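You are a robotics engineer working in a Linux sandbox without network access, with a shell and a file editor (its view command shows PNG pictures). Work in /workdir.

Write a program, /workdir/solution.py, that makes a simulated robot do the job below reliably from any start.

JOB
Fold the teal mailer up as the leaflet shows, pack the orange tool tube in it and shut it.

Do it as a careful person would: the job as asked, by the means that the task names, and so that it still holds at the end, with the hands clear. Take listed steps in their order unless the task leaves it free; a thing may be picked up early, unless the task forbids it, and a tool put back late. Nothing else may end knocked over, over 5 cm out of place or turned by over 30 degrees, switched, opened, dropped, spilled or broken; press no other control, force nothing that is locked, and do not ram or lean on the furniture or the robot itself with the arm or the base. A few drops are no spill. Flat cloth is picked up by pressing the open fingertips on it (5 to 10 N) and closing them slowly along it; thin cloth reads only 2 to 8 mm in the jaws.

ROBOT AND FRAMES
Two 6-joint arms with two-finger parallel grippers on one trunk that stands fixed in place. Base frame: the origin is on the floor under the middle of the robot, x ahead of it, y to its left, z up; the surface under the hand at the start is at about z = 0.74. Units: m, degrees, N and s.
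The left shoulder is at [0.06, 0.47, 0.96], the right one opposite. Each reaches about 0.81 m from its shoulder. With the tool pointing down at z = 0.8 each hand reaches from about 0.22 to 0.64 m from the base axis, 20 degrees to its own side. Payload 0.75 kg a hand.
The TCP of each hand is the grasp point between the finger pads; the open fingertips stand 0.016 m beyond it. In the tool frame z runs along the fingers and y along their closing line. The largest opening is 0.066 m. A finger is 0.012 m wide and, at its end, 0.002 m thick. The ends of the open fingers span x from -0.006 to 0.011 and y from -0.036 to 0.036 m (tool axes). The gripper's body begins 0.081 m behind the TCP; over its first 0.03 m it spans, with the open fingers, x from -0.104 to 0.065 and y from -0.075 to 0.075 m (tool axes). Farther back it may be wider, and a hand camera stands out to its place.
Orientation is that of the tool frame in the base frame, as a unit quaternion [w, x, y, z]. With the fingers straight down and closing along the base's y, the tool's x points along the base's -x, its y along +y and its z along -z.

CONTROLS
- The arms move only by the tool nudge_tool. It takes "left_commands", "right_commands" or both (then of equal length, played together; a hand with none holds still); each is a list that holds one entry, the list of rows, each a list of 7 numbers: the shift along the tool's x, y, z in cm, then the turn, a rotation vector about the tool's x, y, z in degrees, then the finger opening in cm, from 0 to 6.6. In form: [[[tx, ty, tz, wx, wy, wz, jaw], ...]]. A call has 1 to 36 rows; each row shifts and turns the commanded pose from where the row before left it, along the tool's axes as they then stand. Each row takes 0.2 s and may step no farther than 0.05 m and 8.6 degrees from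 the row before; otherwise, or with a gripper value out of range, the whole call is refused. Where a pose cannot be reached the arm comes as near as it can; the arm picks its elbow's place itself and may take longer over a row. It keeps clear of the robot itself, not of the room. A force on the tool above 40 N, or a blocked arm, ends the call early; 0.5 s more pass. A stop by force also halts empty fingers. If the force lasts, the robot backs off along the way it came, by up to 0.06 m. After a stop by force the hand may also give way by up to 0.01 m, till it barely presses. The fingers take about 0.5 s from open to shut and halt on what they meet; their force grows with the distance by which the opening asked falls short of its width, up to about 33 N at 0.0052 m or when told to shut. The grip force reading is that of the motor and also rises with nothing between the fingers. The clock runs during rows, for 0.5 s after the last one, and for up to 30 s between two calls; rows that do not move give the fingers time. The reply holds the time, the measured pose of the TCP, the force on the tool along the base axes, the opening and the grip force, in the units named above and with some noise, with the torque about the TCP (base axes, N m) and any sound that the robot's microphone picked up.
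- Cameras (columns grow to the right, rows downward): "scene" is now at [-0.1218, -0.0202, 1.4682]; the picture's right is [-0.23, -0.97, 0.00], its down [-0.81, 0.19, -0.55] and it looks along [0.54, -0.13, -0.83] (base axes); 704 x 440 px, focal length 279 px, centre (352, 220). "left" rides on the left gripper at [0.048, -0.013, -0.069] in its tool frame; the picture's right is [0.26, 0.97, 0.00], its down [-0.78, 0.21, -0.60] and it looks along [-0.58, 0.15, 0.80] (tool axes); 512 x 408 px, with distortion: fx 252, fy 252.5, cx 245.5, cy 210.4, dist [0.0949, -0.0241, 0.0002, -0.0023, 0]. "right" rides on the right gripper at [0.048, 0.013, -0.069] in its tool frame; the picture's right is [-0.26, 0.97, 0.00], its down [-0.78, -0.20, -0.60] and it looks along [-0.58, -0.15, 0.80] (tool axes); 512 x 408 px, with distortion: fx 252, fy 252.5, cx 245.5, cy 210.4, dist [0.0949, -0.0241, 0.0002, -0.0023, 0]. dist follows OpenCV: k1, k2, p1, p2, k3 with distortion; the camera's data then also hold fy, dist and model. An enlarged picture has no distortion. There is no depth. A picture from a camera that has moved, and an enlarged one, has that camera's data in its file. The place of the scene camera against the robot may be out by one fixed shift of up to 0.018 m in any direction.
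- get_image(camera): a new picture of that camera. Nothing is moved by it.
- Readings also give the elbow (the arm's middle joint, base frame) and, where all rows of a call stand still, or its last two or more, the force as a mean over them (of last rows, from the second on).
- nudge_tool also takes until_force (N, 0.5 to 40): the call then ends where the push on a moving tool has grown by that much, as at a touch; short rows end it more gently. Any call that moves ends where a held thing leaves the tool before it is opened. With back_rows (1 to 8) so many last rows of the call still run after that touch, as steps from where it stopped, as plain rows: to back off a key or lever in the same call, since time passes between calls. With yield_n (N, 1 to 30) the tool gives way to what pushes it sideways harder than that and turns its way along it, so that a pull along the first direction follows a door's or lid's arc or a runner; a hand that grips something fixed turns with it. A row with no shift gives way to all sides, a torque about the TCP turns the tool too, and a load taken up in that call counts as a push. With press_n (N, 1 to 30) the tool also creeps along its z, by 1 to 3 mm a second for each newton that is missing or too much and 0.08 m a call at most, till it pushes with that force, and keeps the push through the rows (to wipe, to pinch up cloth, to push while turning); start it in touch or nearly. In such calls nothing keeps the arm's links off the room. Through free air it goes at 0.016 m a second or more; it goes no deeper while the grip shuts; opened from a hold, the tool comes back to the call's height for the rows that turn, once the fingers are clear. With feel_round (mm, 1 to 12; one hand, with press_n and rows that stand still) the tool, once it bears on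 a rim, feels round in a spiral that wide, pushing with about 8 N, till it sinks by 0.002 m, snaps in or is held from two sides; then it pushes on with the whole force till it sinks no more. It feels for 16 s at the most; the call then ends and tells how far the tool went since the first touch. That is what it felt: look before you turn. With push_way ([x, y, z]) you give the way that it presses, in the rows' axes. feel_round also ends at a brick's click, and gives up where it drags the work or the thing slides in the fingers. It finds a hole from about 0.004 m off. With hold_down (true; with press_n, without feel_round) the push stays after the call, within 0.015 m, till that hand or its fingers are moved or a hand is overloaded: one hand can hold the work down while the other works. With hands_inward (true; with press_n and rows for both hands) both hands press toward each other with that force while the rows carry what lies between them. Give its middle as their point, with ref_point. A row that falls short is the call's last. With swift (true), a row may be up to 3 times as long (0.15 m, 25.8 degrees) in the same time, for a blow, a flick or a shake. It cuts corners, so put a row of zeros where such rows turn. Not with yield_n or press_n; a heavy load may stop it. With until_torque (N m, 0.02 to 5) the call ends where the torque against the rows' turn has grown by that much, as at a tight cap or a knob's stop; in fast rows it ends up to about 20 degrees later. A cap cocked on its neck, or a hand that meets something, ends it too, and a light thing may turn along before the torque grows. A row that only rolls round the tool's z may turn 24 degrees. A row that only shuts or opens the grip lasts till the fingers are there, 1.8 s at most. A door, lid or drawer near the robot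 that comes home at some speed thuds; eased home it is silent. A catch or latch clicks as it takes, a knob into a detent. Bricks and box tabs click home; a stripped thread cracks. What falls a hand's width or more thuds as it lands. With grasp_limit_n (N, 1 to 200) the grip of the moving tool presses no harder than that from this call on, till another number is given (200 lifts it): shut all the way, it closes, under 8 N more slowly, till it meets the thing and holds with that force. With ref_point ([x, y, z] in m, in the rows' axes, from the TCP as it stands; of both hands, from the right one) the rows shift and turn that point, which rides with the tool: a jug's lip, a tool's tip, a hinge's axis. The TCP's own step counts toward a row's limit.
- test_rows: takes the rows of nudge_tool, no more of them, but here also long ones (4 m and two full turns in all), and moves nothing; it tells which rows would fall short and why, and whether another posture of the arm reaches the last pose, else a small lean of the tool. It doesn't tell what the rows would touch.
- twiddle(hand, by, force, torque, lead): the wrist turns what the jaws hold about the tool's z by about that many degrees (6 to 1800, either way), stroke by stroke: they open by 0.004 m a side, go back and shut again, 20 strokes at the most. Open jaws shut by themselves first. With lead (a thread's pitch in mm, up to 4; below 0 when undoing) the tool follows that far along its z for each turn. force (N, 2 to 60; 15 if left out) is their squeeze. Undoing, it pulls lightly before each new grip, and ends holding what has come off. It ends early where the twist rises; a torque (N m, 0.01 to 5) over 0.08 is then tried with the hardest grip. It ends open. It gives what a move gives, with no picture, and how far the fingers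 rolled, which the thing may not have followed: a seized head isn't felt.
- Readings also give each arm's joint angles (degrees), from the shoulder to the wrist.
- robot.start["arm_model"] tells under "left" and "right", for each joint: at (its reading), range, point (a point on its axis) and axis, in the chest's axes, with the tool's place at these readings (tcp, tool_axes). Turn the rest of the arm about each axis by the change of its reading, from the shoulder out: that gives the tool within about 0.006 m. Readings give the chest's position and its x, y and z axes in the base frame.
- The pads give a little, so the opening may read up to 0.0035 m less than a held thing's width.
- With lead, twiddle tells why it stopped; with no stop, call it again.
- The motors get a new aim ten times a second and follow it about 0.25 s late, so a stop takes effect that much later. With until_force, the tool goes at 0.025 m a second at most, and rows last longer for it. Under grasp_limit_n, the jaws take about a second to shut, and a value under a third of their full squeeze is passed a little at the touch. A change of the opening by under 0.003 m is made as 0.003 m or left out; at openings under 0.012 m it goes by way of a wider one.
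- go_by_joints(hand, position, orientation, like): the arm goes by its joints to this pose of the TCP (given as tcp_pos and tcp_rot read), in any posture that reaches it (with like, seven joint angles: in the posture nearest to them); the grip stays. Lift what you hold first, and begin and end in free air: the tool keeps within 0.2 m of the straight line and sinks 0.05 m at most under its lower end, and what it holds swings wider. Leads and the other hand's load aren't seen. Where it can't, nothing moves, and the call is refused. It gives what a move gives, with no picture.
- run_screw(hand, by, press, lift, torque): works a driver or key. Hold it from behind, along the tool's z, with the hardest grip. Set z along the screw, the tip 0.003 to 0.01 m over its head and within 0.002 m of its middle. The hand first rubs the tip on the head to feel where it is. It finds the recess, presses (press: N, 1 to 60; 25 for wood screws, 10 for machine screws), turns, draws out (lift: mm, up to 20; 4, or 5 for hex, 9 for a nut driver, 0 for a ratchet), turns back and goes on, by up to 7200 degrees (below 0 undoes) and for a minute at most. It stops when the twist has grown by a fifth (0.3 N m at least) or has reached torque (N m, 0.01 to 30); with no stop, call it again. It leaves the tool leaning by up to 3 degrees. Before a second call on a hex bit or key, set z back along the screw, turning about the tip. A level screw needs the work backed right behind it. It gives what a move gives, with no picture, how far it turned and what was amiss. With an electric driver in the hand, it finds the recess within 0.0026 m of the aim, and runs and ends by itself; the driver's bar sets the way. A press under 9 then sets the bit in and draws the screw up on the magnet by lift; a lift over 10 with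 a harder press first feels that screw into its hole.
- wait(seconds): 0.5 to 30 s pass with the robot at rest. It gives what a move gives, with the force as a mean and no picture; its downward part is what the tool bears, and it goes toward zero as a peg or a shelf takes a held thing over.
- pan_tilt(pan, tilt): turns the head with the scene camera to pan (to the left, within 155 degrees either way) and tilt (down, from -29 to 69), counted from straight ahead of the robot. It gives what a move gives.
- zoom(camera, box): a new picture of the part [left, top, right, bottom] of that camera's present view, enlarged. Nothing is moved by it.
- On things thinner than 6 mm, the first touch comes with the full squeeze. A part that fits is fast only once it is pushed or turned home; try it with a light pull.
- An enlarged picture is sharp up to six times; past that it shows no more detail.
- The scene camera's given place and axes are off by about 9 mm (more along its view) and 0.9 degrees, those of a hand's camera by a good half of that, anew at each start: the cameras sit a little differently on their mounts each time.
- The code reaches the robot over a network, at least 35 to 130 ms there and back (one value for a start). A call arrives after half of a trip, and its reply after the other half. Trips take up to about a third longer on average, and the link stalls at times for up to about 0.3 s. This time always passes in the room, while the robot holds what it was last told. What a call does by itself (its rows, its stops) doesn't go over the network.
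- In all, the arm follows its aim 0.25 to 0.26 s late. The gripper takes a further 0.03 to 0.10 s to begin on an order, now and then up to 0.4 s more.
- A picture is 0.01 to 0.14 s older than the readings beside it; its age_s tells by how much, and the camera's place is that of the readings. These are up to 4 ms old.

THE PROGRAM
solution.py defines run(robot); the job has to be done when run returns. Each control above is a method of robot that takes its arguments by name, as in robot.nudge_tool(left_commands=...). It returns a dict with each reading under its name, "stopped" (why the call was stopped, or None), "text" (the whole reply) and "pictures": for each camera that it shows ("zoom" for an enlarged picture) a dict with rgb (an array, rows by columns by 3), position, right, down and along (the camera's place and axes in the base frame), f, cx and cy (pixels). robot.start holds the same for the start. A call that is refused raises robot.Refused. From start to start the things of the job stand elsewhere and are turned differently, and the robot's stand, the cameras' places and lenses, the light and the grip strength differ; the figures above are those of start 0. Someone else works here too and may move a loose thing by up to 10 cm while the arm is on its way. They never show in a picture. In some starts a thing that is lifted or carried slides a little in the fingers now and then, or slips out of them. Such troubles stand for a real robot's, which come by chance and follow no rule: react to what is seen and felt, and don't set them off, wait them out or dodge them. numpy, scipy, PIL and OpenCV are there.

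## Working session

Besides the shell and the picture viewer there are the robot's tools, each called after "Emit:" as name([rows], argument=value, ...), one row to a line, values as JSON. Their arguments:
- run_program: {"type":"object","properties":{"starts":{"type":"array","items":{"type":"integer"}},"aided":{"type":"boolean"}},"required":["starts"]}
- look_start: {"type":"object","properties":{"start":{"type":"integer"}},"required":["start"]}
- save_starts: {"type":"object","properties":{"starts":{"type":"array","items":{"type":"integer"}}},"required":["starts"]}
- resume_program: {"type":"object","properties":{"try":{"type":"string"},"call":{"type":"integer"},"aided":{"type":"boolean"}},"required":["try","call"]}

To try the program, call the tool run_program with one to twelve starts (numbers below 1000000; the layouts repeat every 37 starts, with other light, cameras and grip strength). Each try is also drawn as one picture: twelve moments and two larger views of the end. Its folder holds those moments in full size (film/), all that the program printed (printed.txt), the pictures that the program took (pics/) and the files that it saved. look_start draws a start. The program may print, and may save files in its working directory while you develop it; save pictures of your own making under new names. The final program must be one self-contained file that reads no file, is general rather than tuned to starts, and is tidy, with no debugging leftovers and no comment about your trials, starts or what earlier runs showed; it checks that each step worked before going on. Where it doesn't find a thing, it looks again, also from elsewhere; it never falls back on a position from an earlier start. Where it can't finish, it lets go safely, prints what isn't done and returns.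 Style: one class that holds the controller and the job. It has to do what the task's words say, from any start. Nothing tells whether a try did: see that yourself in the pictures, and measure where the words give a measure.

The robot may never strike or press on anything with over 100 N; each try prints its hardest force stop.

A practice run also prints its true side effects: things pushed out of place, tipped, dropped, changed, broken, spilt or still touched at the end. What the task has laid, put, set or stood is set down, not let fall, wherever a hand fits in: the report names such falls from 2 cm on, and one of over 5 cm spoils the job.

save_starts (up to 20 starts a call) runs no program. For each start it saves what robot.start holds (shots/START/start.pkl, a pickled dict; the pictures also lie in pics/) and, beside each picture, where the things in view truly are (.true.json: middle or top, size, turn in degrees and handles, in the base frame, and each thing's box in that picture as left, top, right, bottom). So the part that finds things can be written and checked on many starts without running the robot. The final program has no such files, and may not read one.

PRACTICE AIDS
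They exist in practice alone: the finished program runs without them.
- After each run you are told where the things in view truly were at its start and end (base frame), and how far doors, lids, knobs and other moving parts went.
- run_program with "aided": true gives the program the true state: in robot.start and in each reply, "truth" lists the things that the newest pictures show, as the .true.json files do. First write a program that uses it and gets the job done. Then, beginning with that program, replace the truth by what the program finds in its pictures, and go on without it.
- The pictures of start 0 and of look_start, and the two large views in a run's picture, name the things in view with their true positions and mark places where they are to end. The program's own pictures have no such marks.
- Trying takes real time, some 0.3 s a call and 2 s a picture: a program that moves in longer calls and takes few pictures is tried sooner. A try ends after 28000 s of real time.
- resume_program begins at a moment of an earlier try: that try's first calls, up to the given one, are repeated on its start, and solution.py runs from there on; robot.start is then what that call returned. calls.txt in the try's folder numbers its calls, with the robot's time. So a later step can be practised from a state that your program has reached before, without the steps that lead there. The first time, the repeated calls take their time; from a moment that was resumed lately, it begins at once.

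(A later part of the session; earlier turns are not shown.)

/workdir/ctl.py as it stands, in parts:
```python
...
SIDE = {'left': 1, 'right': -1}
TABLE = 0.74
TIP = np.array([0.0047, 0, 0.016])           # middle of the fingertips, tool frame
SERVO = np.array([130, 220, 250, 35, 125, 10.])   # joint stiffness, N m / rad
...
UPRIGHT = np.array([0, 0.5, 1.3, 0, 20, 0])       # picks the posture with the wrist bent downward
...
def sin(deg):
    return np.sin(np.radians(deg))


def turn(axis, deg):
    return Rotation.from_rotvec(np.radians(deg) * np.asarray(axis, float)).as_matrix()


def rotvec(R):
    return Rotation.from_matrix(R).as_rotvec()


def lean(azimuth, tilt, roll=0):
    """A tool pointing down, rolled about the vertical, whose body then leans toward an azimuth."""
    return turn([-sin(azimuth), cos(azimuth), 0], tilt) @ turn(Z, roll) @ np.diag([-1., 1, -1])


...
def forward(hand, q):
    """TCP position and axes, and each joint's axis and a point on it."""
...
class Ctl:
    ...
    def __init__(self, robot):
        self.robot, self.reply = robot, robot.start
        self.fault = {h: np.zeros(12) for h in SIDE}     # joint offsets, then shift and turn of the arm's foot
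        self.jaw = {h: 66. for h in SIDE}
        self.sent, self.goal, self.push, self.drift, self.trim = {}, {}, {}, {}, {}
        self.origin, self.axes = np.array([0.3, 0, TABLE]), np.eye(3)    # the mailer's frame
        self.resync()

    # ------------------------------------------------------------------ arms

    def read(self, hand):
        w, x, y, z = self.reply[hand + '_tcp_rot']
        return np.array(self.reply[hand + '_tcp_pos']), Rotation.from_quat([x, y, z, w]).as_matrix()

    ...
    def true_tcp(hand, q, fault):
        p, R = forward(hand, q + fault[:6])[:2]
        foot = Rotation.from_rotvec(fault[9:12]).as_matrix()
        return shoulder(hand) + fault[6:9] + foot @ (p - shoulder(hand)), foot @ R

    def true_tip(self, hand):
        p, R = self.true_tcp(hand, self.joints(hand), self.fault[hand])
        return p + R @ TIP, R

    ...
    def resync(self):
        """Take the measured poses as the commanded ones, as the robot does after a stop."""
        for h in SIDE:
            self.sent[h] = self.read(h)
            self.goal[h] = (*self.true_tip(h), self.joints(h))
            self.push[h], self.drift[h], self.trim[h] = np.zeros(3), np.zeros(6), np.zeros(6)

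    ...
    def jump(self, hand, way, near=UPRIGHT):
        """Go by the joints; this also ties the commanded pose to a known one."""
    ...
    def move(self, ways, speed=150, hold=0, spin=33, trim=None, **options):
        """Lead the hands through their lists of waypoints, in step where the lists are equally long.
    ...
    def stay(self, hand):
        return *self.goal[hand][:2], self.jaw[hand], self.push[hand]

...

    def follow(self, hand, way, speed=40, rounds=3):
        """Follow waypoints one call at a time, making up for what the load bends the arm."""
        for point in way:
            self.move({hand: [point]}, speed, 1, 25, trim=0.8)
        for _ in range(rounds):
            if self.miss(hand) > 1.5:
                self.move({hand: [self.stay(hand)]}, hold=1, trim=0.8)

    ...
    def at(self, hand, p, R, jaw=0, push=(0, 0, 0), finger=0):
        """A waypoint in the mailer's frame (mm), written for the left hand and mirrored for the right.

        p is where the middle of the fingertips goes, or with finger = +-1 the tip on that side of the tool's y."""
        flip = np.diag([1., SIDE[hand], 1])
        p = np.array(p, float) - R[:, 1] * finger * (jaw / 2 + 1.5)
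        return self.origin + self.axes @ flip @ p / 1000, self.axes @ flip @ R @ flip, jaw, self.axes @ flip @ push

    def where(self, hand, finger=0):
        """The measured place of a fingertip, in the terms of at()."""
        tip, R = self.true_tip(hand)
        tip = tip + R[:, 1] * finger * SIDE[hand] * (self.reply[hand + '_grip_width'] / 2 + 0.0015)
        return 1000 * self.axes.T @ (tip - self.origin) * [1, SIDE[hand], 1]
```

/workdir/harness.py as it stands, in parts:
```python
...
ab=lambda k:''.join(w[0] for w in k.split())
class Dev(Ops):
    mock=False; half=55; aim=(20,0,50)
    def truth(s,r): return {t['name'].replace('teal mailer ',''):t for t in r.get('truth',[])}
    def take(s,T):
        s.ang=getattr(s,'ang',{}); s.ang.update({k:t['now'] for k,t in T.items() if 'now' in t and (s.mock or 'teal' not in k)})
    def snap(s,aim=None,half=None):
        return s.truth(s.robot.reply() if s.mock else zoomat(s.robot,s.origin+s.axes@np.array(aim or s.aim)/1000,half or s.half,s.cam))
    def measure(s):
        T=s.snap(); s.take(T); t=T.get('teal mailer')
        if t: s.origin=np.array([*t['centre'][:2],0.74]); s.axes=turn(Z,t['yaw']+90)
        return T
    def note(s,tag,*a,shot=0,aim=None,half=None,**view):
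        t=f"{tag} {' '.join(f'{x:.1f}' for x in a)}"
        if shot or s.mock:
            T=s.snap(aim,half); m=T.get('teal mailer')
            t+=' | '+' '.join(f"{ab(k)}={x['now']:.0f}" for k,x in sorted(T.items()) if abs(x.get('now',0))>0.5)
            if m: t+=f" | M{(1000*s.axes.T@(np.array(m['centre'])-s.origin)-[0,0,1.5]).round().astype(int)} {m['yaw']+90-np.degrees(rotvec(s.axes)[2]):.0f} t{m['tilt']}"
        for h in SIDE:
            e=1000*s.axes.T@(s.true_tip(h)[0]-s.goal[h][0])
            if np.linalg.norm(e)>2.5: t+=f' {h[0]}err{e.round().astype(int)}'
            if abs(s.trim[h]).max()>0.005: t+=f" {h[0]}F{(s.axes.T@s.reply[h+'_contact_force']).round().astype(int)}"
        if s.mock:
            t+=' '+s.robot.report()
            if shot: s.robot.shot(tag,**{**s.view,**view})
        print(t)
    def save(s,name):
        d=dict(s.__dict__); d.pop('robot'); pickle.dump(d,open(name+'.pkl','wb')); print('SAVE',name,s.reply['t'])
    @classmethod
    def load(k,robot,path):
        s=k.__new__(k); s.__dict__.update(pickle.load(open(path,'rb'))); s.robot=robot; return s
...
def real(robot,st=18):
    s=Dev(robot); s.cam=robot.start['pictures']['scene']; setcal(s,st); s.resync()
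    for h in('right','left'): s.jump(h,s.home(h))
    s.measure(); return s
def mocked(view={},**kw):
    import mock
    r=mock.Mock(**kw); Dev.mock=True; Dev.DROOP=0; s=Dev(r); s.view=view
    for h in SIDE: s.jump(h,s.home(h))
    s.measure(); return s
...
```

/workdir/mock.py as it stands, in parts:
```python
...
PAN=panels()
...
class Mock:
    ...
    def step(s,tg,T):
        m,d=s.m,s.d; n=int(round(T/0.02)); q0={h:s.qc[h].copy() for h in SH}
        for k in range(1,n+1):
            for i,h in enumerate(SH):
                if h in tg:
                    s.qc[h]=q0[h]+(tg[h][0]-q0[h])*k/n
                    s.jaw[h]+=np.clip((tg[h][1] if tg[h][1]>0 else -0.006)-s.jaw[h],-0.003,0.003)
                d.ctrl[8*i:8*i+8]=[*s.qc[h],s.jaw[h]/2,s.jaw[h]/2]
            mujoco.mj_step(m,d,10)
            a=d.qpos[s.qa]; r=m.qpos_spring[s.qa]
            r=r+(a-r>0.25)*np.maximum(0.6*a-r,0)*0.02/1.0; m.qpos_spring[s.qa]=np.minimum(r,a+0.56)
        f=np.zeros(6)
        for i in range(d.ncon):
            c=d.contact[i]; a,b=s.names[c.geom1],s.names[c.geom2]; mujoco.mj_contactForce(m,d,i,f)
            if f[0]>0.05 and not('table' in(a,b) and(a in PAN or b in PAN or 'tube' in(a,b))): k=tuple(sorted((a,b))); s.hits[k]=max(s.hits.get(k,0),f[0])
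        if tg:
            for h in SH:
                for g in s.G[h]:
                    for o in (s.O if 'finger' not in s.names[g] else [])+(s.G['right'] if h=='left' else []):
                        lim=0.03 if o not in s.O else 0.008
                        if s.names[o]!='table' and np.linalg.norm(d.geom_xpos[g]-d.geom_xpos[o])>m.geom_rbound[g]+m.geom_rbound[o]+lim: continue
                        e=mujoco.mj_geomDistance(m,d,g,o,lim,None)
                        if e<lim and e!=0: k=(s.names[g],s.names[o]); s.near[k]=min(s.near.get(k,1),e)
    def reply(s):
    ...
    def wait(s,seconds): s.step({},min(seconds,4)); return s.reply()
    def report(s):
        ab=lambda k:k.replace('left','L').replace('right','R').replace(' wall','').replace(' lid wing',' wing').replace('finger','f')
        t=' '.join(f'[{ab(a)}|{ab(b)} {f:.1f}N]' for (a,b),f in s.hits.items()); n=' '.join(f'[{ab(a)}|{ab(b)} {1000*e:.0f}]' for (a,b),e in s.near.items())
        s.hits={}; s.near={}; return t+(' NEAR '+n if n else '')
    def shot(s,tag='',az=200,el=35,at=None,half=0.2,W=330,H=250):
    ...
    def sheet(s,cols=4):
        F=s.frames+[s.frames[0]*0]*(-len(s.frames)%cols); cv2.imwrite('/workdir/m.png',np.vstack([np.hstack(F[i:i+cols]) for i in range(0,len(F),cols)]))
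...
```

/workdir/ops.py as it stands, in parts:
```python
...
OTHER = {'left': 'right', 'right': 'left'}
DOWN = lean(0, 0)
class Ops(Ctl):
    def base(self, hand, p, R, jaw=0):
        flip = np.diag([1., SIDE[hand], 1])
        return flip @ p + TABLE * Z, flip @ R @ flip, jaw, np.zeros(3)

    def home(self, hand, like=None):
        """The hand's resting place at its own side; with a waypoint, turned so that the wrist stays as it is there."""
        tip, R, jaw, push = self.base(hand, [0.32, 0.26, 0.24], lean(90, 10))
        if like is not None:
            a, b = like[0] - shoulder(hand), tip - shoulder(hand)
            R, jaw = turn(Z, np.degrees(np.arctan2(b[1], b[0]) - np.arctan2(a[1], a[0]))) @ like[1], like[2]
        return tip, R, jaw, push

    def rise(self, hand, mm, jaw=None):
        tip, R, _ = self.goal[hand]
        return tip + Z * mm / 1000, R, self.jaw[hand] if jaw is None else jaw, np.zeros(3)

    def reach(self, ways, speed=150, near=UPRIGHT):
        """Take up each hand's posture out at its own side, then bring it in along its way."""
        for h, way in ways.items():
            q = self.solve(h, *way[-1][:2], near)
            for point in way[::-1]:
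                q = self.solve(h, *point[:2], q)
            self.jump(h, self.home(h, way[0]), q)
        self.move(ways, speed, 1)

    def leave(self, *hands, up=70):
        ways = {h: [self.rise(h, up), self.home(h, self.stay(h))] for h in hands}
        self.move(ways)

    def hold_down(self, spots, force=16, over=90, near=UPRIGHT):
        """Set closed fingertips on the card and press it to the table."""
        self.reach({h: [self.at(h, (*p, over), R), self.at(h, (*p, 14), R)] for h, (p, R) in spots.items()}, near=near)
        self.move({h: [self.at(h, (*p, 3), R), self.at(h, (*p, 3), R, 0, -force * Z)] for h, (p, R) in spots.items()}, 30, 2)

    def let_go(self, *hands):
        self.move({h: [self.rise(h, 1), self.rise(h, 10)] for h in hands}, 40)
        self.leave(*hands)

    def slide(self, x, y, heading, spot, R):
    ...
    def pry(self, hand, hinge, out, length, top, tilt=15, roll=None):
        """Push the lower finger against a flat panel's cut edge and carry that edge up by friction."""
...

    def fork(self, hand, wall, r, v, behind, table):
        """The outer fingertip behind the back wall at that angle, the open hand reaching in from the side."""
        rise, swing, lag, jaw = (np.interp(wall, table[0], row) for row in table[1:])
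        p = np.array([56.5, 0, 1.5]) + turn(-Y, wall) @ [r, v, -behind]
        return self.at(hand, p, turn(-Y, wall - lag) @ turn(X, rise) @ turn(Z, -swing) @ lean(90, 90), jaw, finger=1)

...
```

```bash
cd /workdir
python - <<'E'
s=open('ctl.py').read()
s=s.replace("""        flip = np.diag([1., SIDE[hand], 1])
        p = np.array(p, float) - R[:, 1] * finger * (jaw / 2 + 1.5)
        return self.origin + self.axes @ flip @ p / 1000, self.axes @ flip @ R @ flip, jaw, self.axes @ flip @ push
""","""        frame = self.frame(hand)
        p = np.array(p, float) - R[:, 1] * finger * (jaw / 2 + 1.5)
        return self.origin + frame @ p / 1000, frame @ R * [1, self.end * SIDE[hand], 1], jaw, frame @ push

    def frame(self, hand):
        return self.axes * [self.end, SIDE[hand], 1]
""")
s=s.replace("""finger * SIDE[hand] * (self.reply""","""finger * self.end * SIDE[hand] * (self.reply""")
s=s.replace("""        return 1000 * self.axes.T @ (tip - self.origin) * [1, SIDE[hand], 1]""","""        return 1000 * (tip - self.origin) @ self.frame(hand)""")
s=s.replace("""        self.resync()

    # ---""","""        self.end = 1      # -1 mirrors the waypoints from the back of the mailer to its front
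        self.resync()

    # ---""",1)
s=s.replace("""    def follow(self""","""    def shortfall(self, hand, way):
        \"\"\"The force along a direction that would make up for what the fingertips lag that way.\"\"\"
        tip, _, q = self.goal[hand]
        _, _, axes, points = forward(hand, q)
        return way @ (tip - self.true_tip(hand)[0]) / ((np.cross(axes, tip - points) @ way) ** 2 / SERVO).sum()

    def follow(self""")
open('ctl.py','w').write(s)
s=open('ops.py').read()
i=s.index("    def fork(")
s=s[:i]+'''    def fork(self, hand, wall, r, v, behind, jaw=66, push=(0, 0, 0)):
        """The outer fingertip behind the wall at that angle, the hand reaching in from the side."""
        rise, swing, lag = (np.interp(wall, (0, 20, 45, 75, 115, 140), row) for row in (
            (34, 28, 10, 0, 0, -5), (0, 3, 20, 35, 35, 37), (0, 5, 5, 0, 0, 8)))
        F = turn(-Y, wall)
        R = turn(-Y, wall - lag) @ turn(X, rise) @ turn(Z, -swing) @ lean(90, 90)
        return self.at(hand, np.array([56.5, 0, 1.5]) + F @ [r, v, -behind], R, jaw, F @ push, finger=1)

    def raise_wall(self, hand):
        holder = OTHER[hand]
        self.hold_down({holder: ((-10, 10), lean(0, 0, -165)) if self.end > 0 else ((10, 0), lean(0, 5, 0))})
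        self.pry(hand, (78, 90.5), 90, 53.5, 40)
        self.note('ear', shot=1)
        way = lambda a, v, behind=2, r=42, jaw=66: self.fork(hand, a, r, v, behind, jaw)
        self.move({hand: [way(0, 165, -14, 38), way(0, 145, -5, 38), way(0, 120, -2, 38), way(0, 89, -1, 38)]}, 50, 1)
        self.note('under', *self.where(hand, 1), shot=1)
        self.move({hand: [way(a, 88, r=38) for a in (10, 20, 30, 42)]}, 25, 3)
        self.note('up', *self.where(hand, 1), shot=1)
        self.move({hand: [way(20, 92), way(9, 96), way(9, 76)]}, 30, 1)
        self.note('in', *self.where(hand, 1), shot=1)
        self.follow(hand, [way(a, 77, jaw=j) for a, j in ((25, 66), (40, 66), (55, 50), (70, 30), (75, 16))], rounds=1)
        self.note('arc', *self.where(hand, 1), shot=1)

    def overfold(self, hand, top):
        holder = OTHER[hand]
        self.move({hand: [self.fork(hand, 75, 42, 77, 1.5, 0)]}, hold=3, trim=0)
        self.note('grip', *self.where(hand), 1000 * self.reply[hand + '_grip_width'], shot=1)
        u, v, z = self.where(hand) - [56.5, 0, 1.5]
        r, drive = np.hypot(u, z), 5
        way = lambda a, drive, down=14: self.fork(hand, a, r, v, 1.5, 0, (-down, 0, drive))
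        self.move({hand: [way(80, drive)]}, 30, 1)
        self.let_go(holder)
        for a in (*np.linspace(80, top, 5)[1:], top, top):
            self.move({hand: [way(a, drive)]}, 30, 2, 20)
            more = self.shortfall(hand, self.frame(hand) @ turn(-Y, a)[:, 2])
            self.note('over', a, drive, more, *self.where(hand), shot=1)
            drive = np.clip(drive + 0.8 * more, 2, 14)
        self.reply = self.robot.wait(seconds=8)
        self.move({hand: [way(a, 0, down) for a, down in ((125, 14), (110, 12), (95, 8), (84, 0))]}, 40, 1)
        self.note('back', *self.where(hand), shot=1)
        return r, v

    def release_wall(self, hand, r, v):
        self.move({hand: [self.fork(hand, 84, r, v, 16, 30), self.fork(hand, 84, r + 45, v + 75, 16, 30)]}, 100)
        self.leave(hand, up=30)
        self.note('end', shot=1)
'''
open('ops.py','w').write(s)
s=open('harness.py').read()
s=s.replace("""            t+=' '+s.robot.report()""","""            t+=' '+s.robot.report()+(' '+str(np.degrees(s.goal[s.qh][2]).round().astype(int)) if s.qh else '')""").replace("mock=False;","mock=False; qh=None;")
open('harness.py','w').write(s)
E
cat > m1.py <<'E'
from harness import *
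s=mocked(dict(az=135,el=20,half=0.27),x=0.28,y=0,yaw=0,tube=(.3,.6,0)); s.qh='left'; s.robot.m.geom('leaflet').pos[0]=0.595
try:
    s.raise_wall('left'); rv=s.overfold('left',138); s.release_wall('left',*rv)
except Trouble as e: print(e)
s.robot.sheet(4)
E
time python m1.py | cut -c1-330
```

```text
pry 0.1 1.5 |  | M[0 0 0] 0 t0 lerr[-1  2  1] [floor|R f1 13.1N] [floor|R f-1 12.7N] [L f1|table 19.8N] [L back ear|L f1 8.5N] [-45  35 101 -19  35 -31]
ear  | lbe=23 | M[0 0 0] -0 t0 [floor|R f1 13.6N] [floor|R f-1 13.3N] [L back ear|L f1 4.9N] NEAR [L f-1|R rail 30] [-44  30 104 -18  37 -30]
under 94.2 93.1 0.2 | bw=1 lbe=31 l=-1 | M[0 0 0] -0 t0 lerr[ 0  4 -3] [floor|R f1 6.8N] [floor|R f-1 6.7N] [L back ear|L f1 2.4N] [L f1|table 12.8N] [ -35   40  110 -101   44   54]
up 90.4 93.1 19.5 | bw=32 lbe=23 l=-1 | M[0 0 0] -0 t0 lerr[ 5  5 -6] [floor|R f1 6.8N] [floor|R f-1 6.7N] [L back ear|L f1 4.2N] [back|L f1 2.5N] NEAR [L rail|table 7] [ -31   42  114 -103   62   98]
in 98.7 78.4 1.7 | bw=16 lbe=29 l=-2 | M[0 0 0] -0 t0 lerr[ 1  2 -5] [floor|R f1 6.6N] [floor|R f-1 6.6N] [back|L f1 0.8N] [L back ear|L f1 3.2N] [ -36   40  111 -108   45   64]
arc 71.4 77.8 44.6 | bw=74 lbe=23 | M[-1  1  0] 0 t0 lerr[2 1 3] lF[ 5  2 -6] [floor|R f1 6.6N] [floor|R f-1 6.7N] [back|L f1 5.4N] [L back ear|L f1 0.2N] NEAR [L f-1|R rail 21] [L rail|L wing 7] [-35  37 112 -91  49 124]
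grip 70.2 78.1 44.4 3.0 | bw=70 fw=1 lbe=10 low=1 l=-1 | M[-1  1  0] 1 t0 lerr[3 1 2] lF[-8 13 13] [floor|R f1 6.5N] [floor|R f-1 6.6N] [back|L f1 26.1N] [back|L f-1 29.3N] [L f1|lid 10.5N] [L back ear|L f-1 2.3N] [L f1|L wing 0.3N] NEAR [L rail|L wing 7] [-34  38 111 -90  49 123]
over 94.5 5.0 -4.8 42.4 78.2 44.5 | bw=90 lbe=13 l=1 | M[-19   6   0] -4 t0 lerr[-11   0  -2] rerr[-1 -2  1] [floor|R f1 6.4N] [floor|R f-1 6.6N] [back|L f1 28.4N] [back|L f-1 31.0N] [L f1|lid 10.6N] [L back ear|L f-1 3.0N] [L f1|L wing 5.5N] [L back ear|L f1 1.8N] NEAR [L rail|L wing 5] [ -40   32  122 -112   41  156]
the left hand cannot reach [0.325 0.078 0.785]
real	0m4.833s
user	0m4.899s
sys	0m0.056s
```

```bash
cd /workdir && python - <<'E'
s=open('mock.py').read()
s=s.replace("""        f=np.zeros(6)
""","""        f=np.zeros(6); s.tf=np.zeros(3)
""")
s=s.replace("""            if f[0]>0.05""","""            if a=='table' and b in PAN: s.tf+=c.frame.reshape(3,3).T@f[:3]
            if f[0]>0.05""")
s=s.replace("return t+(' NEAR","return f'T{s.tf.round().astype(int)} '+t+(' NEAR")
s=s.replace("""        t=' '.join(f'[{ab(a)}|{ab(b)} {f:.1f}N]' for (a,b),f in s.hits.items())""","""        t=' '.join(f'[{ab(a)}|{ab(b)} {f:.0f}]' for (a,b),f in s.hits.items() if f>0.5 and not(a=='floor' and 'finger' in b))""")
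open('mock.py','w').write(s)
s=open('ops.py').read()
s=s.replace("""        self.move({hand: [way(0, 165, -14, 38), way(0, 145, -5, 38), way(0, 120, -2, 38), way(0, 89, -1, 38)]}, 50, 1)
""","""        self.leave(hand, up=30)
        self.reach({hand: [way(0, 200, -60, 38), way(0, 165, -14, 38)]}, near=-UPRIGHT)
        self.move({hand: [way(0, 145, -5, 38), way(0, 120, -2, 38), way(0, 89, -1, 38)]}, 50, 1)
""")
s=s.replace("down=14:","down=22:").replace("((125, 14), (110, 12), (95, 8), (84, 0))","((125, 22), (110, 18), (95, 12), (84, 0))")
open('ops.py','w').write(s)
E
time python m1.py | cut -c1-330 | tail -n +5
```

```text
in 98.7 78.5 1.6 | bw=16 lbe=29 l=-2 | M[0 0 0] -0 t0 lerr[ 1  2 -5] T[ 0  1 25] [back|L f1 1] [L back ear|L f1 3] [ -36   40  111   72  -45 -116]
arc 71.6 77.6 44.9 | bw=74 lbe=23 | M[-1  1  0] 0 t0 lerr[2 1 3] lF[ 5  2 -5] T[ 4  4 24] [back|L f1 5] NEAR [L f-1|R rail 21] [L rail|L wing 7] [-35  37 112  89 -49 -56]
grip 70.6 77.8 44.7 3.0 | bw=70 fw=1 lbe=11 low=1 | M[-1  1  0] 0 t0 lerr[3 1 3] lF[-8 13 14] T[-1  8 34] [back|L f1 25] [back|L f-1 29] [L f1|lid 11] [L back ear|L f-1 2] NEAR [L rail|L wing 7] [-34  38 111  90 -49 -57]
over 94.5 5.0 -4.3 43.6 78.9 42.8 | bw=91 lbe=12 low=1 | M[-17   6   0] -3 t0 lerr[-9  1 -4] rerr[-1 -2  1] T[-1  1 19] [back|L f1 28] [back|L f-1 31] [L f1|lid 10] [L f1|L wing 4] [L back ear|L f-1 2] [L back ear|L f1 1] NEAR [L rail|L wing 5] [-40  32 122  68 -41 -24]
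over 109.0 2.0 -2.3 37.0 79.4 41.3 | bw=101 lbe=13 lwt=1 l=4 | M[-16   6   0] -3 t0 lerr[-5  2 -3] rerr[-1 -3  2] T[-4 -3 15] [back|L f1 12] [back|L f-1 32] [L f1|lid 11] [L f1|L wing 6] [L back ear|L f1 2] [L back ear|L f-1 1] [L back ear|L outer 13] NEAR [L rail|L wing 5] [-45  31 129  43 -41   6]
over 123.5 2.0 1.9 36.5 79.6 40.3 | bw=104 lbe=11 lwt=1 l=13 | M[-16   6   0] -3 t0 lerr[5 2 1] rerr[-1 -3  2] T[-8  0 25] [back|L f1 12] [back|L f-1 33] [L f1|lid 12] [L f1|L wing 8] [L back ear|L outer 21] NEAR [L rail|L wing 4] [-49  32 133  27 -45  28]
over 138.0 3.5 4.0 34.0 82.7 34.1 | bw=125 lbe=5 liw=1 low=-2 lwt=2 rfe=1 row=1 | M[-3  7  1] -2 t1 lerr[11  5  2] rerr[-1 -3  3] T[-3 -2  6] [back|L f1 21] [back|L f-1 32] [L f1|lid 14] [L f1|L wing 9] [L back ear|L outer 21] NEAR [L rail|deck 0] [L rail|L wing 1] [L d405|L wing 6] [-53  34 134  16 -49  45]
over 138.0 6.7 2.3 33.1 84.3 29.7 | bw=130 l=2 | M[-2  8  0] -2 t0 lerr[10  6 -2] rerr[-1 -3  3] T[-2 -4 19] [back|L f1 32] [back|L f-1 27] [L back ear|L outer 2] NEAR [L rail|deck 0] [L rail|L wing 1] [L d405|L wing 5] [-53  34 134  16 -49  45]
over 138.0 8.5 1.9 32.9 84.5 28.7 | bw=132 l=3 | M[-2  8  0] -2 t0 lerr[10  7 -3] rerr[-1 -3  3] T[-3 -3 19] [back|L f1 18] [back|L f-1 12] [L back ear|L outer 2] NEAR [L rail|deck 0] [L rail|L wing 1] [L d405|L wing 4] [-53  34 134  16 -49  45]
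back 60.7 78.5 44.2 | bw=78 fw=1 lbe=10 low=-1 l=1 row=-1 | M[-5  4  6] -3 t3 lerr[-1  1 -2] rerr[-1 -3  3] T[0 0 0] [back|L f1 30] [back|L f-1 29] [L back ear|L outer 4] [L back ear|L f1 7] [L back ear|L f-1 1] NEAR [L rail|deck 4] [L rail|L wing 1] [L d405|L wing 3] [-36  34 116  82 -45 -44]
end  | bw=78 lbe=23 l=1 | M[-5  5  0] -4 t0 rerr[-1 -3  3] T[0 0 0]  [ -8 -12 134 116 -63 -76]
real	0m6.450s
user	0m6.565s
sys	0m0.091s
```

```bash
cd /workdir && python - <<'E'
s=open('ops.py').read()
s=s.replace("(0, 3, 20, 35, 35, 37)","(0, 3, 20, 30, 31, 32)")
s=s.replace("r, drive = np.hypot(u, z), 5","r, drive = np.hypot(u, z), 3")
s=s.replace("""        self.let_go(holder)
        for a in (*np""","""        self.note('pressed', *self.where(hand))
        self.let_go(holder)
        self.note('alone', *self.where(hand))
        for a in (*np""")
open('ops.py','w').write(s)
E
sed -i 's/yaw=0,/yaw=-15,/' m1.py; time python m1.py | cut -c1-330 | tail -n +5
```

```text
in 98.3 78.1 1.4 | bw=16 lbe=28 l=-2 | M[0 0 0] -0 t0 lerr[ 0  2 -5] T[ 1  1 23] [L back ear|L f1 3] [back|L f1 1] [-35  47  93 -84  53  49]
arc 71.9 78.5 45.2 | bw=72 lbe=23 l=-1 | M[-1  1  0] 0 t0 lerr[2 1 4] lF[ 7  1 -6] T[ 4  2 24] [back|L f1 5] [L f1|lid 1] NEAR [L f-1|R rail 22] [-33  46  96 -77  62 119]
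grip 70.4 78.6 45.3 3.1 | bw=69 lbe=8 low=1 l=-1 | M[-2  1  0] 1 t0 lerr[3 2 3] lF[-11   8  12] T[ 1  5 32] [back|L f1 21] [back|L f-1 30] [L f1|lid 12] [L back ear|L f-1 2] [-32  47  94 -77  63 118]
pressed 62.4 78.5 46.3 | bw=79 fw=1 lbe=6 low=2 | M[-2  1  0] 1 t0 T[ 3  0 46] [back|L f1 30] [back|L f-1 29] [L f1|lid 11] [L f1|L wing 1] [L back ear|L f-1 2] [L f-1|lid 2] [-33  44  97 -79  60 124]
alone 55.9 78.7 42.8 | bw=77 lbe=9 l=-1 | M[-13   5   0] -3 t0 lerr[-9  0 -4] T[ 2  0 17] [back|L f1 29] [back|L f-1 29] [L back ear|L f-1 2] [L f1|lid 3] [-33  44  97 -79  60 124]
over 94.5 3.0 -3.2 46.3 79.1 42.5 | bw=91 lbe=10 low=1 l=-1 | M[-13   5   0] -3 t0 lerr[-7  0 -5] rerr[ 0 -3  1] T[-1  0 18] [back|L f1 23] [back|L f-1 31] [L f1|lid 11] [L f1|L wing 5] [L back ear|L f-1 1] [-35  40 107 -90  53 146]
over 109.0 2.0 -2.2 37.3 79.6 40.5 | bw=104 lbe=10 llw=1 lwt=1 l=1 | M[-13   5   0] -3 t0 lerr[-4  1 -4] rerr[-1 -3  2] T[-4 -1 15] [back|L f1 16] [back|L f-1 31] [L f1|lid 11] [L f1|L wing 4] [L back ear|L f-1 1] [L back ear|L outer 15] [L back ear|L f1 2] [ -37   37  116 -106   50  172]
the left hand cannot reach [0.337 0.066 0.783]
real	0m5.181s
user	0m5.347s
sys	0m0.040s
```

```bash
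cd /workdir && python - <<'E'
s=open('ops.py').read()
a=s.index("    def home("); b=s.index("    def rise(")
s=s[:a]+'''    def home(self, hand, q):
        """The hand's resting place out at its own side, with the wrist as in these joint angles."""
        p, R = self.true_tcp(hand, np.r_[np.radians([-15 * SIDE[hand], -5, 112]), q[3:]], self.fault[hand])
        return p + R @ TIP, R, self.jaw[hand], np.zeros(3)

'''+s[b:]
s=s.replace("self.jump(h, self.home(h, way[0]), q)","self.jump(h, self.home(h, q), q)")
s=s.replace("self.home(h, self.stay(h))","self.home(h, self.goal[h][2])")
i=s.index("    def fork(")
s=s[:i]+'''    def fork(self, hand, wall, r, v, behind, jaw=66, push=(0, 0, 0), lag=0):
        """The outer fingertip behind the wall at that angle, the hand reaching in from the side."""
        rise, swing = (np.interp(wall, (0, 20, 45, 75, 115, 140), row) for row in (
            (34, 28, 10, 0, 0, -5), (0, 3, 22, 30, 31, 32)))
        F = turn(-Y, wall)
        R = turn(-Y, wall - lag) @ turn(X, rise) @ turn(Z, -swing) @ lean(90, 90)
        return self.at(hand, np.array([56.5, 0, 1.5]) + F @ [r, v, -behind], R, jaw, F @ push, finger=1)

    def raise_wall(self, hand):
        holder = OTHER[hand]
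        self.hold_down({holder: ((-10, 10), lean(0, 0, -165)) if self.end > 0 else ((10, 0), lean(0, 5, 0))})
        self.pry(hand, (78, 90.5), 90, 53.5, 36)
        self.note('ear', shot=1)
        way = lambda a, v, behind=2, r=42: self.fork(hand, a, r, v, behind, lag=min(a / 4, 5 + max(a - 45, 0) / 4))
        self.leave(hand, up=30)
        self.reach({hand: [way(0, 200, -60, 38), way(0, 165, -14, 38)]}, near=-UPRIGHT)
        self.move({hand: [way(0, 145, -5, 38), way(0, 120, -2, 38), way(0, 89, -1, 38)]}, 50, 1)
        self.note('under', *self.where(hand, 1), shot=1)
        self.move({hand: [way(a, 88, r=38) for a in (10, 20, 30, 42)]}, 25, 3)
        self.note('up', *self.where(hand, 1), shot=1)
        self.move({hand: [way(20, 92), way(9, 96), way(9, 76)]}, 30, 1)
        self.note('in', *self.where(hand, 1), shot=1)
        self.follow(hand, [way(a, 77) for a in (25, 40, 55, 70, 85)], rounds=2)
        self.note('arc', *self.where(hand, 1), shot=1)
        self.reply = self.robot.wait(seconds=5)
        self.move({hand: [way(a, 77) for a in (70, 55, 45)] + [way(45, 77, 10), way(45, 165, 0, 70)]}, 60)
        self.leave(hand)
        self.let_go(holder)
        self.note('end', shot=1)

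    def take_wall(self, hand, rest):
        self.reach({hand: [self.fork(hand, rest, 110, 200, 21, 40, lag=-5), self.fork(hand, rest, 75, 150, 21, 40, lag=-5)]}, near=-UPRIGHT)
        self.move({hand: [self.fork(hand, rest, 43, 77, 16, 40, lag=-5), self.fork(hand, rest, 43, 77, 1.5, 0, lag=-5)]}, 60, 3)
        self.note('grip', *self.where(hand), 1000 * self.reply[hand + '_grip_width'], shot=1)

    def drag(self, hand, x, y, heading):
        """Pull the mailer over the table by what the hand holds."""
        tip, R, _ = self.goal[hand]
        start, axes, way = self.origin, self.axes, []
        yaw = np.degrees(rotvec(axes)[2])
        for k in np.linspace(0, 1, 5)[1:]:
            self.origin, self.axes = start + k * (np.array([x, y, TABLE]) - start), turn(Z, yaw + k * (heading - yaw))
            way.append((self.origin + self.axes @ axes.T @ (tip - start) + 0.002 * Z, self.axes @ axes.T @ R, 0, 0 * Z))
        self.move({hand: way}, 70, 1)
        self.note('dragged', *self.where(hand), shot=1)

    def overfold(self, hand, rest, top):
        def way(a, drive):
            down, lag = (np.interp(a, (55, 80, 100, 140), row) for row in ((2, 18, 20, 10), (-8, -8, -4, 8)))
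            return self.fork(hand, a, 43, 77, 1.5, 0, (-down * (drive > 0), 0, drive), lag)
        self.move({hand: [way(a, np.interp(a, (55, 100), (1, 6))) for a in np.linspace(rest, 115, 5)[1:]]}, 20, 1, 20)
        self.note('115', *self.where(hand), shot=1)
        drive = 7
        for a in (127, top, top, top):
            self.move({hand: [way(a, drive)]}, 30, 2, 20)
            z = self.where(hand)[2] - 1.5 - 43 * sin(a)
            self.note('over', a, drive, z, *self.where(hand), shot=1)
            drive = np.clip(drive + z, 4, 18)
        self.reply = self.robot.wait(seconds=8)
        self.move({hand: [way(a, 0) for a in (125, 110, 95, 84)]}, 40, 1)
        self.note('back', *self.where(hand), shot=1)

    def release_wall(self, hand):
        self.move({hand: [self.fork(hand, 84, 43, 77, 16, 30), self.fork(hand, 84, 85, 155, 16, 30)]}, 100)
        self.leave(hand, up=30)
        self.note('end', shot=1)
'''
open('ops.py','w').write(s)
s=open('harness.py').read()
s=s.replace("s.jump(h,s.home(h))","s.jump(h,s.home(h,np.radians([0,0,0,0,70,0])))")
open('harness.py','w').write(s)
E
cat > m1.py <<'E'
from harness import *
s=mocked(dict(az=135,el=20,half=0.27),x=0.28,y=0,yaw=0,tube=(.3,.6,0)); s.qh='left'; s.robot.m.geom('leaflet').pos[0]=0.595
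try:
    s.raise_wall('left'); s.measure(); a=s.ang['back wall']; s.take_wall('left',a); s.drag('left',0.36,0,0); s.overfold('left',a,138); s.drag('left',0.42,0,0); s.release_wall('left')
    s.measure(); s.end=-1; print()
    s.raise_wall('left'); s.measure(); a=s.ang['front wall']; s.take_wall('left',a); s.overfold('left',a,138); s.release_wall('left')
except Trouble as e: print(e)
s.robot.sheet(6)
E
time python m1.py | cut -c1-300 | tail -n +5
```

```text
in 98.7 78.5 1.6 | bw=16 lbe=29 l=-2 | M[0 0 0] -0 t0 lerr[ 1  2 -5] T[ 0 -1 27] [back|L f1 2] [L back ear|L f1 3] [ -36   40  111   72  -45 -116]
arc 64.8 77.1 47.6 | bw=84 lbe=21 | M[-1  1  0] 0 t0 lerr[2 0 4] lF[ 7  2 -2] T[ 4  2 33] [back|L f1 6] NEAR [L f-1|R rail 11] [-36  35 118  82 -54 -53]
end  | bw=49 lbe=21 l=-1 | M[-1  1  0] 0 t0 lerr[0 1 9] T[0 0 0] [back|L f1 6] NEAR [L f-1|R rail 12] [-15  -5 112  94 -68 -84]
grip 82.8 75.9 34.0 2.8 | bw=52 lbe=11 llw=1 | M[  9 -10   0] 5 t0 rerr[1 0 8] T[-2  2  5] [back|L f1 21] [back|L f-1 31] [L back ear|L f1 7] [L back ear|L f-1 1] [L f1|lid 7] [L f1|L wing 2] [-31  44 110  79 -59 -67]
dragged 82.8 76.5 34.0 | bw=52 lbe=11 llw=1 | M[ 10 -10   0] 6 t0 lerr[-2  0 -2] rerr[1 0 8] T[-1  1  3] [back|L f1 12] [back|L f-1 28] [L f1|lid 11] [L f1|L wing 3] [L back ear|L f1 4] [L back ear|L f-1 1] [-26  51  90  91 -61 -82]
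115 36.2 77.2 37.5 | bw=112 lbe=4 l=1 | M[-6 -1  0] -0 t0 lerr[-2  0 -3] rerr[1 0 8] T[ 0 -3  5] [back|L f1 32] [back|L f-1 30] [L f1|lid 3] [L back ear|L f1 1] [L back ear|L f-1 1] [L back ear|L outer 11] [-36  38 117  54 -45   6]
over 127.0 7.0 -2.5 30.0 77.6 33.3 | bw=123 lbe=1 l=1 | M[-6 -1  0] -0 t0 lerr[-1  1 -3] rerr[1 0 8] T[ 0 -2 17] [back|L f1 32] [back|L f-1 28] [L back ear|L outer 11] [-38  39 120  46 -46  20]
over 138.0 4.5 -0.7 26.5 77.8 29.6 | bw=131 l=1 | M[-6 -1  0] -0 t0 rerr[1 0 8] T[-4 -1 11] [back|L f1 32] [back|L f-1 28] [L back ear|L outer 3] [L back ear|L f-1 4] NEAR [L rail|L inner 6] [-39  40 122  39 -48  33]
over 138.0 4.0 -1.1 27.0 78.1 29.2 | bw=131 l=1 | M[-6 -1  0] -0 t0 lerr[ 3  1 -1] rerr[1 0 8] T[-4 -2 10] [back|L f1 31] [back|L f-1 23] [L back ear|L outer 2] [L back ear|L f-1 4] NEAR [L rail|L inner 5] [L rail|table 8] [-39  40 122  39 -48  33]
over 138.0 4.0 -1.4 27.8 78.4 28.9 | bw=131 l=1 | M[-5 -1  0] -1 t0 lerr[ 3  1 -2] rerr[1 0 8] T[ 1 -4 14] [back|L f1 30] [back|L f-1 23] [L back ear|L outer 1] [L back ear|L f-1 4] NEAR [L rail|table 8] [L rail|L inner 5] [-39  40 122  39 -48  33]
back 60.6 77.7 41.5 | bw=86 fw=2 lbe=10 | M[-1  1  3] -3 t2 lerr[ 0  1 -3] rerr[1 0 8] T[0 0 0] [back|L f1 31] [back|L f-1 30] [L back ear|L outer 2] [L back ear|L f1 8] [L back ear|L f-1 1] [-30  42 104  84 -48 -39]
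dragged 59.9 77.8 42.4 | bw=86 fw=3 lbe=10 | M[-2  1  3] -3 t3 lerr[-1  1 -4] rerr[1 0 8] T[0 0 0] [back|L f1 15] [back|L f-1 17] [L back ear|L f1 4] [L back ear|L f-1 1] [-27  48  89  94 -50 -51]
end  | bw=78 lbe=21 | M[-8  1  0] -2 t0 rerr[1 0 8] T[0 0 0]  [-15  -5 112 105 -61 -60]

pry 0.1 1.7 | bw=78 lbe=21 low=1 | M[0 0 0] 0 t0 lerr[-1  3  1] T[-2  3 27] [L f-1|table 28] [L f-1|L front ear 5] NEAR [L f1|R rail 5] [L rail|R rail 11] [-48  32 107 -20  32 151]
ear  | bw=78 lbe=21 lfe=20 low=1 | M[0 0 0] 0 t0 T[-1 -2 26] [L f-1|L front ear 6] NEAR [L rail|R rail 13] [L f1|R rail 6] [L rail|R wrist 24] [L rail|R d405 25] [-46  27 109 -19  35 151]
under 94.8 92.4 0.1 | bw=78 fw=2 lbe=21 lfe=30 low=1 | M[1 0 0] 0 t0 lerr[ 0  3 -3] T[-1  2 25] [L f-1|table 12] [front|L f-1 3] NEAR [L rail|R rail 30] [L f1|R rail 15] [-40  36 121  69 -45  64]
up 90.3 93.3 20.1 | bw=78 fw=33 lbe=21 lfe=21 low=1 | M[1 0 0] 0 t0 lerr[-4  5 -6] T[-2  5 22] [front|L f-1 5] [L f-1|L front ear 4] NEAR [L f1|R rail 11] [L rail|table 6] [-36  38 125  54 -58  42]
in 99.0 77.5 2.6 | bw=78 fw=17 lbe=21 lfe=28 low=1 row=1 | M[1 0 0] 0 t0 lerr[ 0  1 -4] T[-1  0 25] [front|L f-1 3] [L f-1|L front ear 3] NEAR [L f1|R rail 10] [-40  37 119  71 -48  57]
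arc 63.3 74.9 41.7 | bw=78 fw=84 lbe=21 lfe=20 low=1 row=1 | M[1 0 0] 0 t0 lerr[-1 -2 -1] lF[-8  1  2] T[-7 -1 25] [front|L f-1 7] [L f-1|L front ear 1] NEAR [L f1|R rail -5] [-35  36 118  62 -46  -4]
end  | bw=78 fw=50 lbe=21 lfe=20 | M[2 0 0] -0 t0 lerr[ 4  0 -3] T[0 0 0] [front|L f-1 7] NEAR [L f1|R rail -5] [-15  -5 112  60 -62  43]
grip 82.6 76.7 34.6 2.5 | bw=78 fw=53 lbe=21 lfe=11 | M[-8 -7  0] -5 t0 rerr[-3 -1  3] T[0 0 3] [front|L f1 30] [front|L f-1 18] [L f1|L front ear 1] [L f-1|L front ear 9] [-37  40 125  54 -56  24]
115 38.1 81.0 37.2 | bw=78 fw=111 lbe=21 lfe=7 low=-1 lwt=1 | M[7 6 0] 2 t0 lerr[ 0  4 -3] rerr[-3 -1  3] T[ 2  2 17] [front|L f1 30] [front|L f-1 33] [L f1|L front ear 1] [L f-1|L front ear 4] [L front ear|L outer 15] [-29  45  99  97 -60 -69]
over 127.0 7.0 -3.9 31.9 80.8 31.9 | bw=78 fw=123 lbe=21 lfe=1 | M[7 6 0] 2 t0 lerr[-1  4 -4] rerr[-3 -1  3] T[ 0  4 19] [front|L f1 27] [front|L f-1 33] [L front ear|L outer 14] [L f-1|L front ear 1] NEAR [L rail|L back ear 6] [-28  48  95 100 -63 -80]
over 138.0 4.0 -2.6 28.4 80.3 27.7 | bw=76 fw=132 lbe=21 llw=-1 l=-2 | M[7 6 0] 2 t0 lerr[-4  3 -3] rerr[-3 -1  3] T[-1  6 17] [front|L f1 26] [front|L f-1 31] [L front ear|L outer 3] NEAR [L rail|L back ear 1] [L d405|L wing -0] [L rail|L inner 3] [L rail|table 6] [L rail|L top 8] [-28  51  90 103 
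over 138.0 4.0 -3.4 28.6 79.9 26.9 | bw=76 fw=132 lbe=21 llw=-1 l=-2 | M[7 5 0] 2 t0 lerr[-4  3 -4] rerr[-3 -1  3] T[ 0  5 17] [front|L f1 13] [front|L f-1 18] [L front ear|L outer 1] NEAR [L rail|table 5] [L rail|L back ear 0] [L rail|L top 7] [L rail|L inner 2] [L d405|L wing -0] [-28  51  90 103 
over 138.0 4.0 -3.9 28.9 79.4 26.4 | bw=77 fw=132 lbe=21 llw=-1 l=-2 | M[7 5 0] 2 t0 lerr[-4  2 -4] rerr[-3 -1  3] T[-1  5 18] [front|L f1 14] [front|L f-1 20] [L front ear|L outer 2] [L back ear|L rail 2] NEAR [L rail|table 5] [L rail|L back ear -0] [L rail|L top 6] [L rail|L inner 2] [L d405|L win
back 61.3 76.4 46.2 | bw=78 fw=82 lbe=21 lfe=9 low=-1 l=-1 | M[-2  4  8] 3 t7 rerr[-3 -1  3] T[0 0 1] [front|L f1 30] [front|L f-1 32] [L front ear|L outer 2] [L f1|L front ear 1] [L back ear|L rail 3] [L f-1|L front ear 7] NEAR [L rail|L back ear 0] [L rail|L top 8] [L rail|L inner 5] [L d405|L win
end  | bw=78 fw=79 lbe=21 lfe=20 | M[-1  4  0] 3 t0 rerr[-3 -1  3] T[0 0 0]  [-15  -5 112  83 -52 -24]
real	0m14.447s
user	0m14.476s
sys	0m0.083s
```

```bash
cd /workdir && sed -i 's/else ((10, 0), lean(0, 5, 0))/else ((-4, 14), lean(0, 3, -15))/' ops.py && cat > solution.py <<'E'
import sys; sys.path.insert(0,'/workdir')
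from harness import *
def run(robot):
    s=real(robot)
    s.slide(0.28,-0.02,0,(0,115),DOWN); s.note('A',shot=1); s.measure(); s.save('a')
    s.raise_wall('left'); s.measure(); s.save('b')
    a=s.ang['back wall']; s.take_wall('left',a); s.drag('left',0.36,-0.02,0); s.overfold('left',a,138); s.drag('left',0.42,-0.02,0); s.release_wall('left'); s.measure(); s.save('c')
E
python m1.py | cut -c1-250 | sed -n '17,23p'
```

```text
end  | bw=78 lbe=21 | M[-8  1  0] -2 t0 rerr[1 0 8] T[0 0 0]  [-15  -5 112 105 -61 -60]

pry 0.1 1.6 | bw=78 lbe=21 | M[0 0 0] 0 t0 lerr[-1  3  1] T[-1  4 26] [L f-1|table 49] [L f-1|L front ear 6] NEAR [L rail|R d405 21] [-48  32 107 -20  32 151]
ear  | bw=78 lbe=21 lfe=20 | M[0 0 0] 0 t0 T[-1 -1 26] [L f-1|L front ear 8] NEAR [L rail|R d405 11] [L f1|R d405 21] [-46  27 109 -19  35 151]
under 94.8 92.2 0.1 | bw=78 fw=2 lbe=21 lfe=30 | M[0 0 0] 0 t0 lerr[ 0  3 -3] T[-1  2 25] [L f-1|L front ear 2] [L f-1|table 12] [front|L f-1 2] [-40  36 121  69 -45  64]
up 90.3 93.1 20.2 | bw=78 fw=33 lbe=21 lfe=21 | M[1 0 0] 0 t0 lerr[-4  4 -5] T[-1  4 22] [front|L f-1 5] [L f-1|L front ear 4] NEAR [L rail|table 7] [-36  38 125  54 -58  42]
in 98.9 77.5 2.6 | bw=78 fw=17 lbe=21 lfe=29 low=1 row=1 | M[1 0 0] 0 t0 lerr[ 0  1 -4] T[ 0  1 25] [front|L f-1 2] [L f-1|L front ear 3] NEAR [L f1|R d405 28] [-40  37 119  71 -48  57]
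```

Emit:
run_program(starts=[18], aided=true)

```text
start 18: the program crashed; ended at 86 s after 46 calls; force stops 0; side effects: none; picture: runs/027_start18/film.png
truly, at the start (base frame, m): teal mailer middle [0.322, -0.048, 0.741], turned -89.0 degrees; orange tool tube middle [0.538, 0.152, 0.753], turned -7.0 degrees; teal mailer inside top [0.326, -0.048, 0.743], turned -89.0 degrees; teal mailer right back ear middle [0.406, -0.161, 0.741], turned to 0.0 degrees (shut 90.0, open 0.0); teal mailer right wall top middle [0.325, -0.198, 0.741], turned to 0.0 degrees (shut 90.0, open 0.0); teal mailer right outer wall middle [0.325, -0.168, 0.741], turned to -0.0 degrees (shut 90.0, open 0.0); teal mailer right inner wall middle [0.326, -0.228, 0.741], turned to 0.0 degrees (shut 90.0, open 0.0); teal mailer left wall top middle [0.319, 0.101, 0.741], turned to 0.0 degrees (shut 90.0, open 0.0); teal mailer left inner wall middle [0.319, 0.131, 0.741], turned to 0.0 degrees (shut 90.0, open 0.0); teal mailer left outer wall middle [0.32, 0.072, 0.741], turned to -0.0 degrees (shut 90.0, open 0.0); teal mailer right lid wing middle [0.49, -0.146, 0.741], turned to 0.0 degrees (shut 90.0, open 0.0); teal mailer right front ear middle [0.243, -0.165, 0.741], turned to -0.0 degrees (shut 90.0, open 0.0); teal mailer left back ear middle [0.402, 0.068, 0.741], turned to 0.0 degrees (shut 90.0, open 0.0); teal mailer back wall middle [0.406, -0.047, 0.741], turned to -0.0 degrees (shut 90.0, open 0.0); teal mailer left front ear middle [0.238, 0.065, 0.741], turned to -0.0 degrees (shut 90.0, open 0.0); teal mailer lid middle [0.487, -0.045, 0.741], turned to -0.0 degrees (shut 90.0, open 0.0)
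truly, at the end (base frame, m): teal mailer middle [0.29, -0.025, 0.741], turned -90.0 degrees; orange tool tube middle [0.538, 0.152, 0.753], turned -7.0 degrees; teal mailer inside top [0.294, -0.025, 0.743], turned -90.0 degrees; red hose plug middle [0.385, -0.419, 0.747], turned 0.0 degrees; blue hose plug middle [0.43, -0.444, 0.747], turned 0.0 degrees; yellow hose plug middle [0.475, -0.439, 0.747], turned 0.0 degrees; teal mailer right lid wing middle [0.424, -0.126, 0.819], turned to 0.0 degrees (shut 90.0, open 0.0); green hose plug middle [0.34, -0.549, 0.747], turned 0.0 degrees; teal mailer right inner wall middle [0.291, -0.205, 0.742], turned to -0.0 degrees (shut 90.0, open 0.0); teal mailer right back ear middle [0.365, -0.14, 0.759], turned to 0.0 degrees (shut 90.0, open 0.0); teal mailer right wall top middle [0.291, -0.175, 0.742], turned to 0.2 degrees (shut 90.0, open 0.0); teal mailer left lid wing middle [0.423, 0.077, 0.819], turned to 0.0 degrees (shut 90.0, open 0.0); teal mailer tuck flap middle [0.477, -0.024, 0.873], turned to -0.0 degrees (shut 90.0, open 0.0); teal mailer right outer wall middle [0.291, -0.145, 0.742], turned to 0.0 degrees (shut 90.0, open 0.0); teal mailer lid middle [0.423, -0.024, 0.818], turned to 0.3 degrees (shut 90.0, open 0.0); teal mailer left back ear middle [0.359, 0.089, 0.764], turned to 15.8 degrees (shut 90.0, open 0.0)
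truly, parts that move: teal mailer right back ear turns from 90 (shut) to 0 (open) degrees: 0 at the start, 0 to 0 on the way, 0 at the end; teal mailer right wall top turns from 90 (shut) to 0 (open) degrees: 0 at the start, 0 to 0.2 on the way, 0.2 at the end; teal mailer right outer wall turns from 90 (shut) to 0 (open) degrees: -0 at the start, -0 to -0 on the way, 0 at the end; teal mailer right inner wall turns from 90 (shut) to 0 (open) degrees: 0 at the start, 0 to 0 on the way, -0 at the end; teal mailer left wall top turns from 90 (shut) to 0 (open) degrees: 0 at the start, 0 to 0.2 on the way, 0.2 at the end; teal mailer left inner wall turns from 90 (shut) to 0 (open) degrees: 0 at the start, 0 to 0 on the way, -0 at the end; teal mailer left outer wall turns from 90 (shut) to 0 (open) degrees: -0 at the start, -0 to 0.1 on the way, 0 at the end; teal mailer right lid wing turns from 90 (shut) to 0 (open) degrees: 0 at the start, 0 to 0 on the way, 0 at the end
slid 3.5 115.6 2.3 -0.2 116.4 2.5 lerr[ 4  1 -1]
A  |  | M[11 -5  0] 0 t0 rerr[0 1 3]
SAVE a 19.0
pry -0.7 -1.5
ear  | lbe=13 | M[ 1 -1  0] 0 t0 lerr[0 1 3]
under 95.8 94.7 1.5 | lbe=34 | M[ 1 -1  0] -1 t0 lerr[ 1  5 -1]
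up 90.6 95.6 19.5 | bw=30 lbe=32 | M[ 1 -1  0] 0 t0 lerr[ 5  7 -6]
in 100.8 81.1 3.2 | bw=14 lbe=27 | M[ 1 -1  0] 0 t0 lerr[ 2  5 -3]
arc 62.5 76.9 47.5 | bw=87 lbe=16 | M[-1  0  0] 0 t0 lerr[0 0 4] lF[ 3  2 -2]
end  | lbe=16 | M[-1  0  0] 0 t0 lerr[-3  3  2]
SAVE b 85.7
Traceback (most recent call last):
  File "solution.py", line 7, in run
    a=s.ang['back wall']; s.take_wall('left',a); s.drag('left',0.36,-0.02,0); s.overfold('left',a,138); s.drag('left',0.42,-0.02,0); s.release_wall('left'); s.measure(); s.save('c')
      ~~~~~^^^^^^^^^^^^^
KeyError: 'back wall'
```

```bash
cd /workdir && python - <<'E'
s=open('harness.py').read()
s=s.replace("""    def note(s,""","""    def peek(s,key,aim,half=12):
        T=s.snap(aim,half); s.take(T); print('peek',' '.join(f"{ab(k)}={x['now']:.0f}" for k,x in sorted(T.items()) if 'now' in x)); return s.ang[key]
    def note(s,""")
open('harness.py','w').write(s)
E
tail -3 runs/027_start18/calls.txt | cut -c1-150; cat > solution.py <<'E'
import sys; sys.path.insert(0,'/workdir')
from harness import *
def run(robot):
    s=Dev.load(robot,'/workdir/runs/027_start18/b.pkl'); s.half=40
    a=s.peek('back wall',(70,0,20)); s.take_wall('left',a); s.drag('left',0.36,-0.02,0); s.overfold('left',a,138); s.drag('left',0.42,-0.02,0); s.release_wall('left'); s.measure(); s.peek('back wall',(60,0,20)); s.save('c')
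E
```

```text
44 85.7 s nudge_tool
45 85.7 s zoom
46 85.8 s zoom
```

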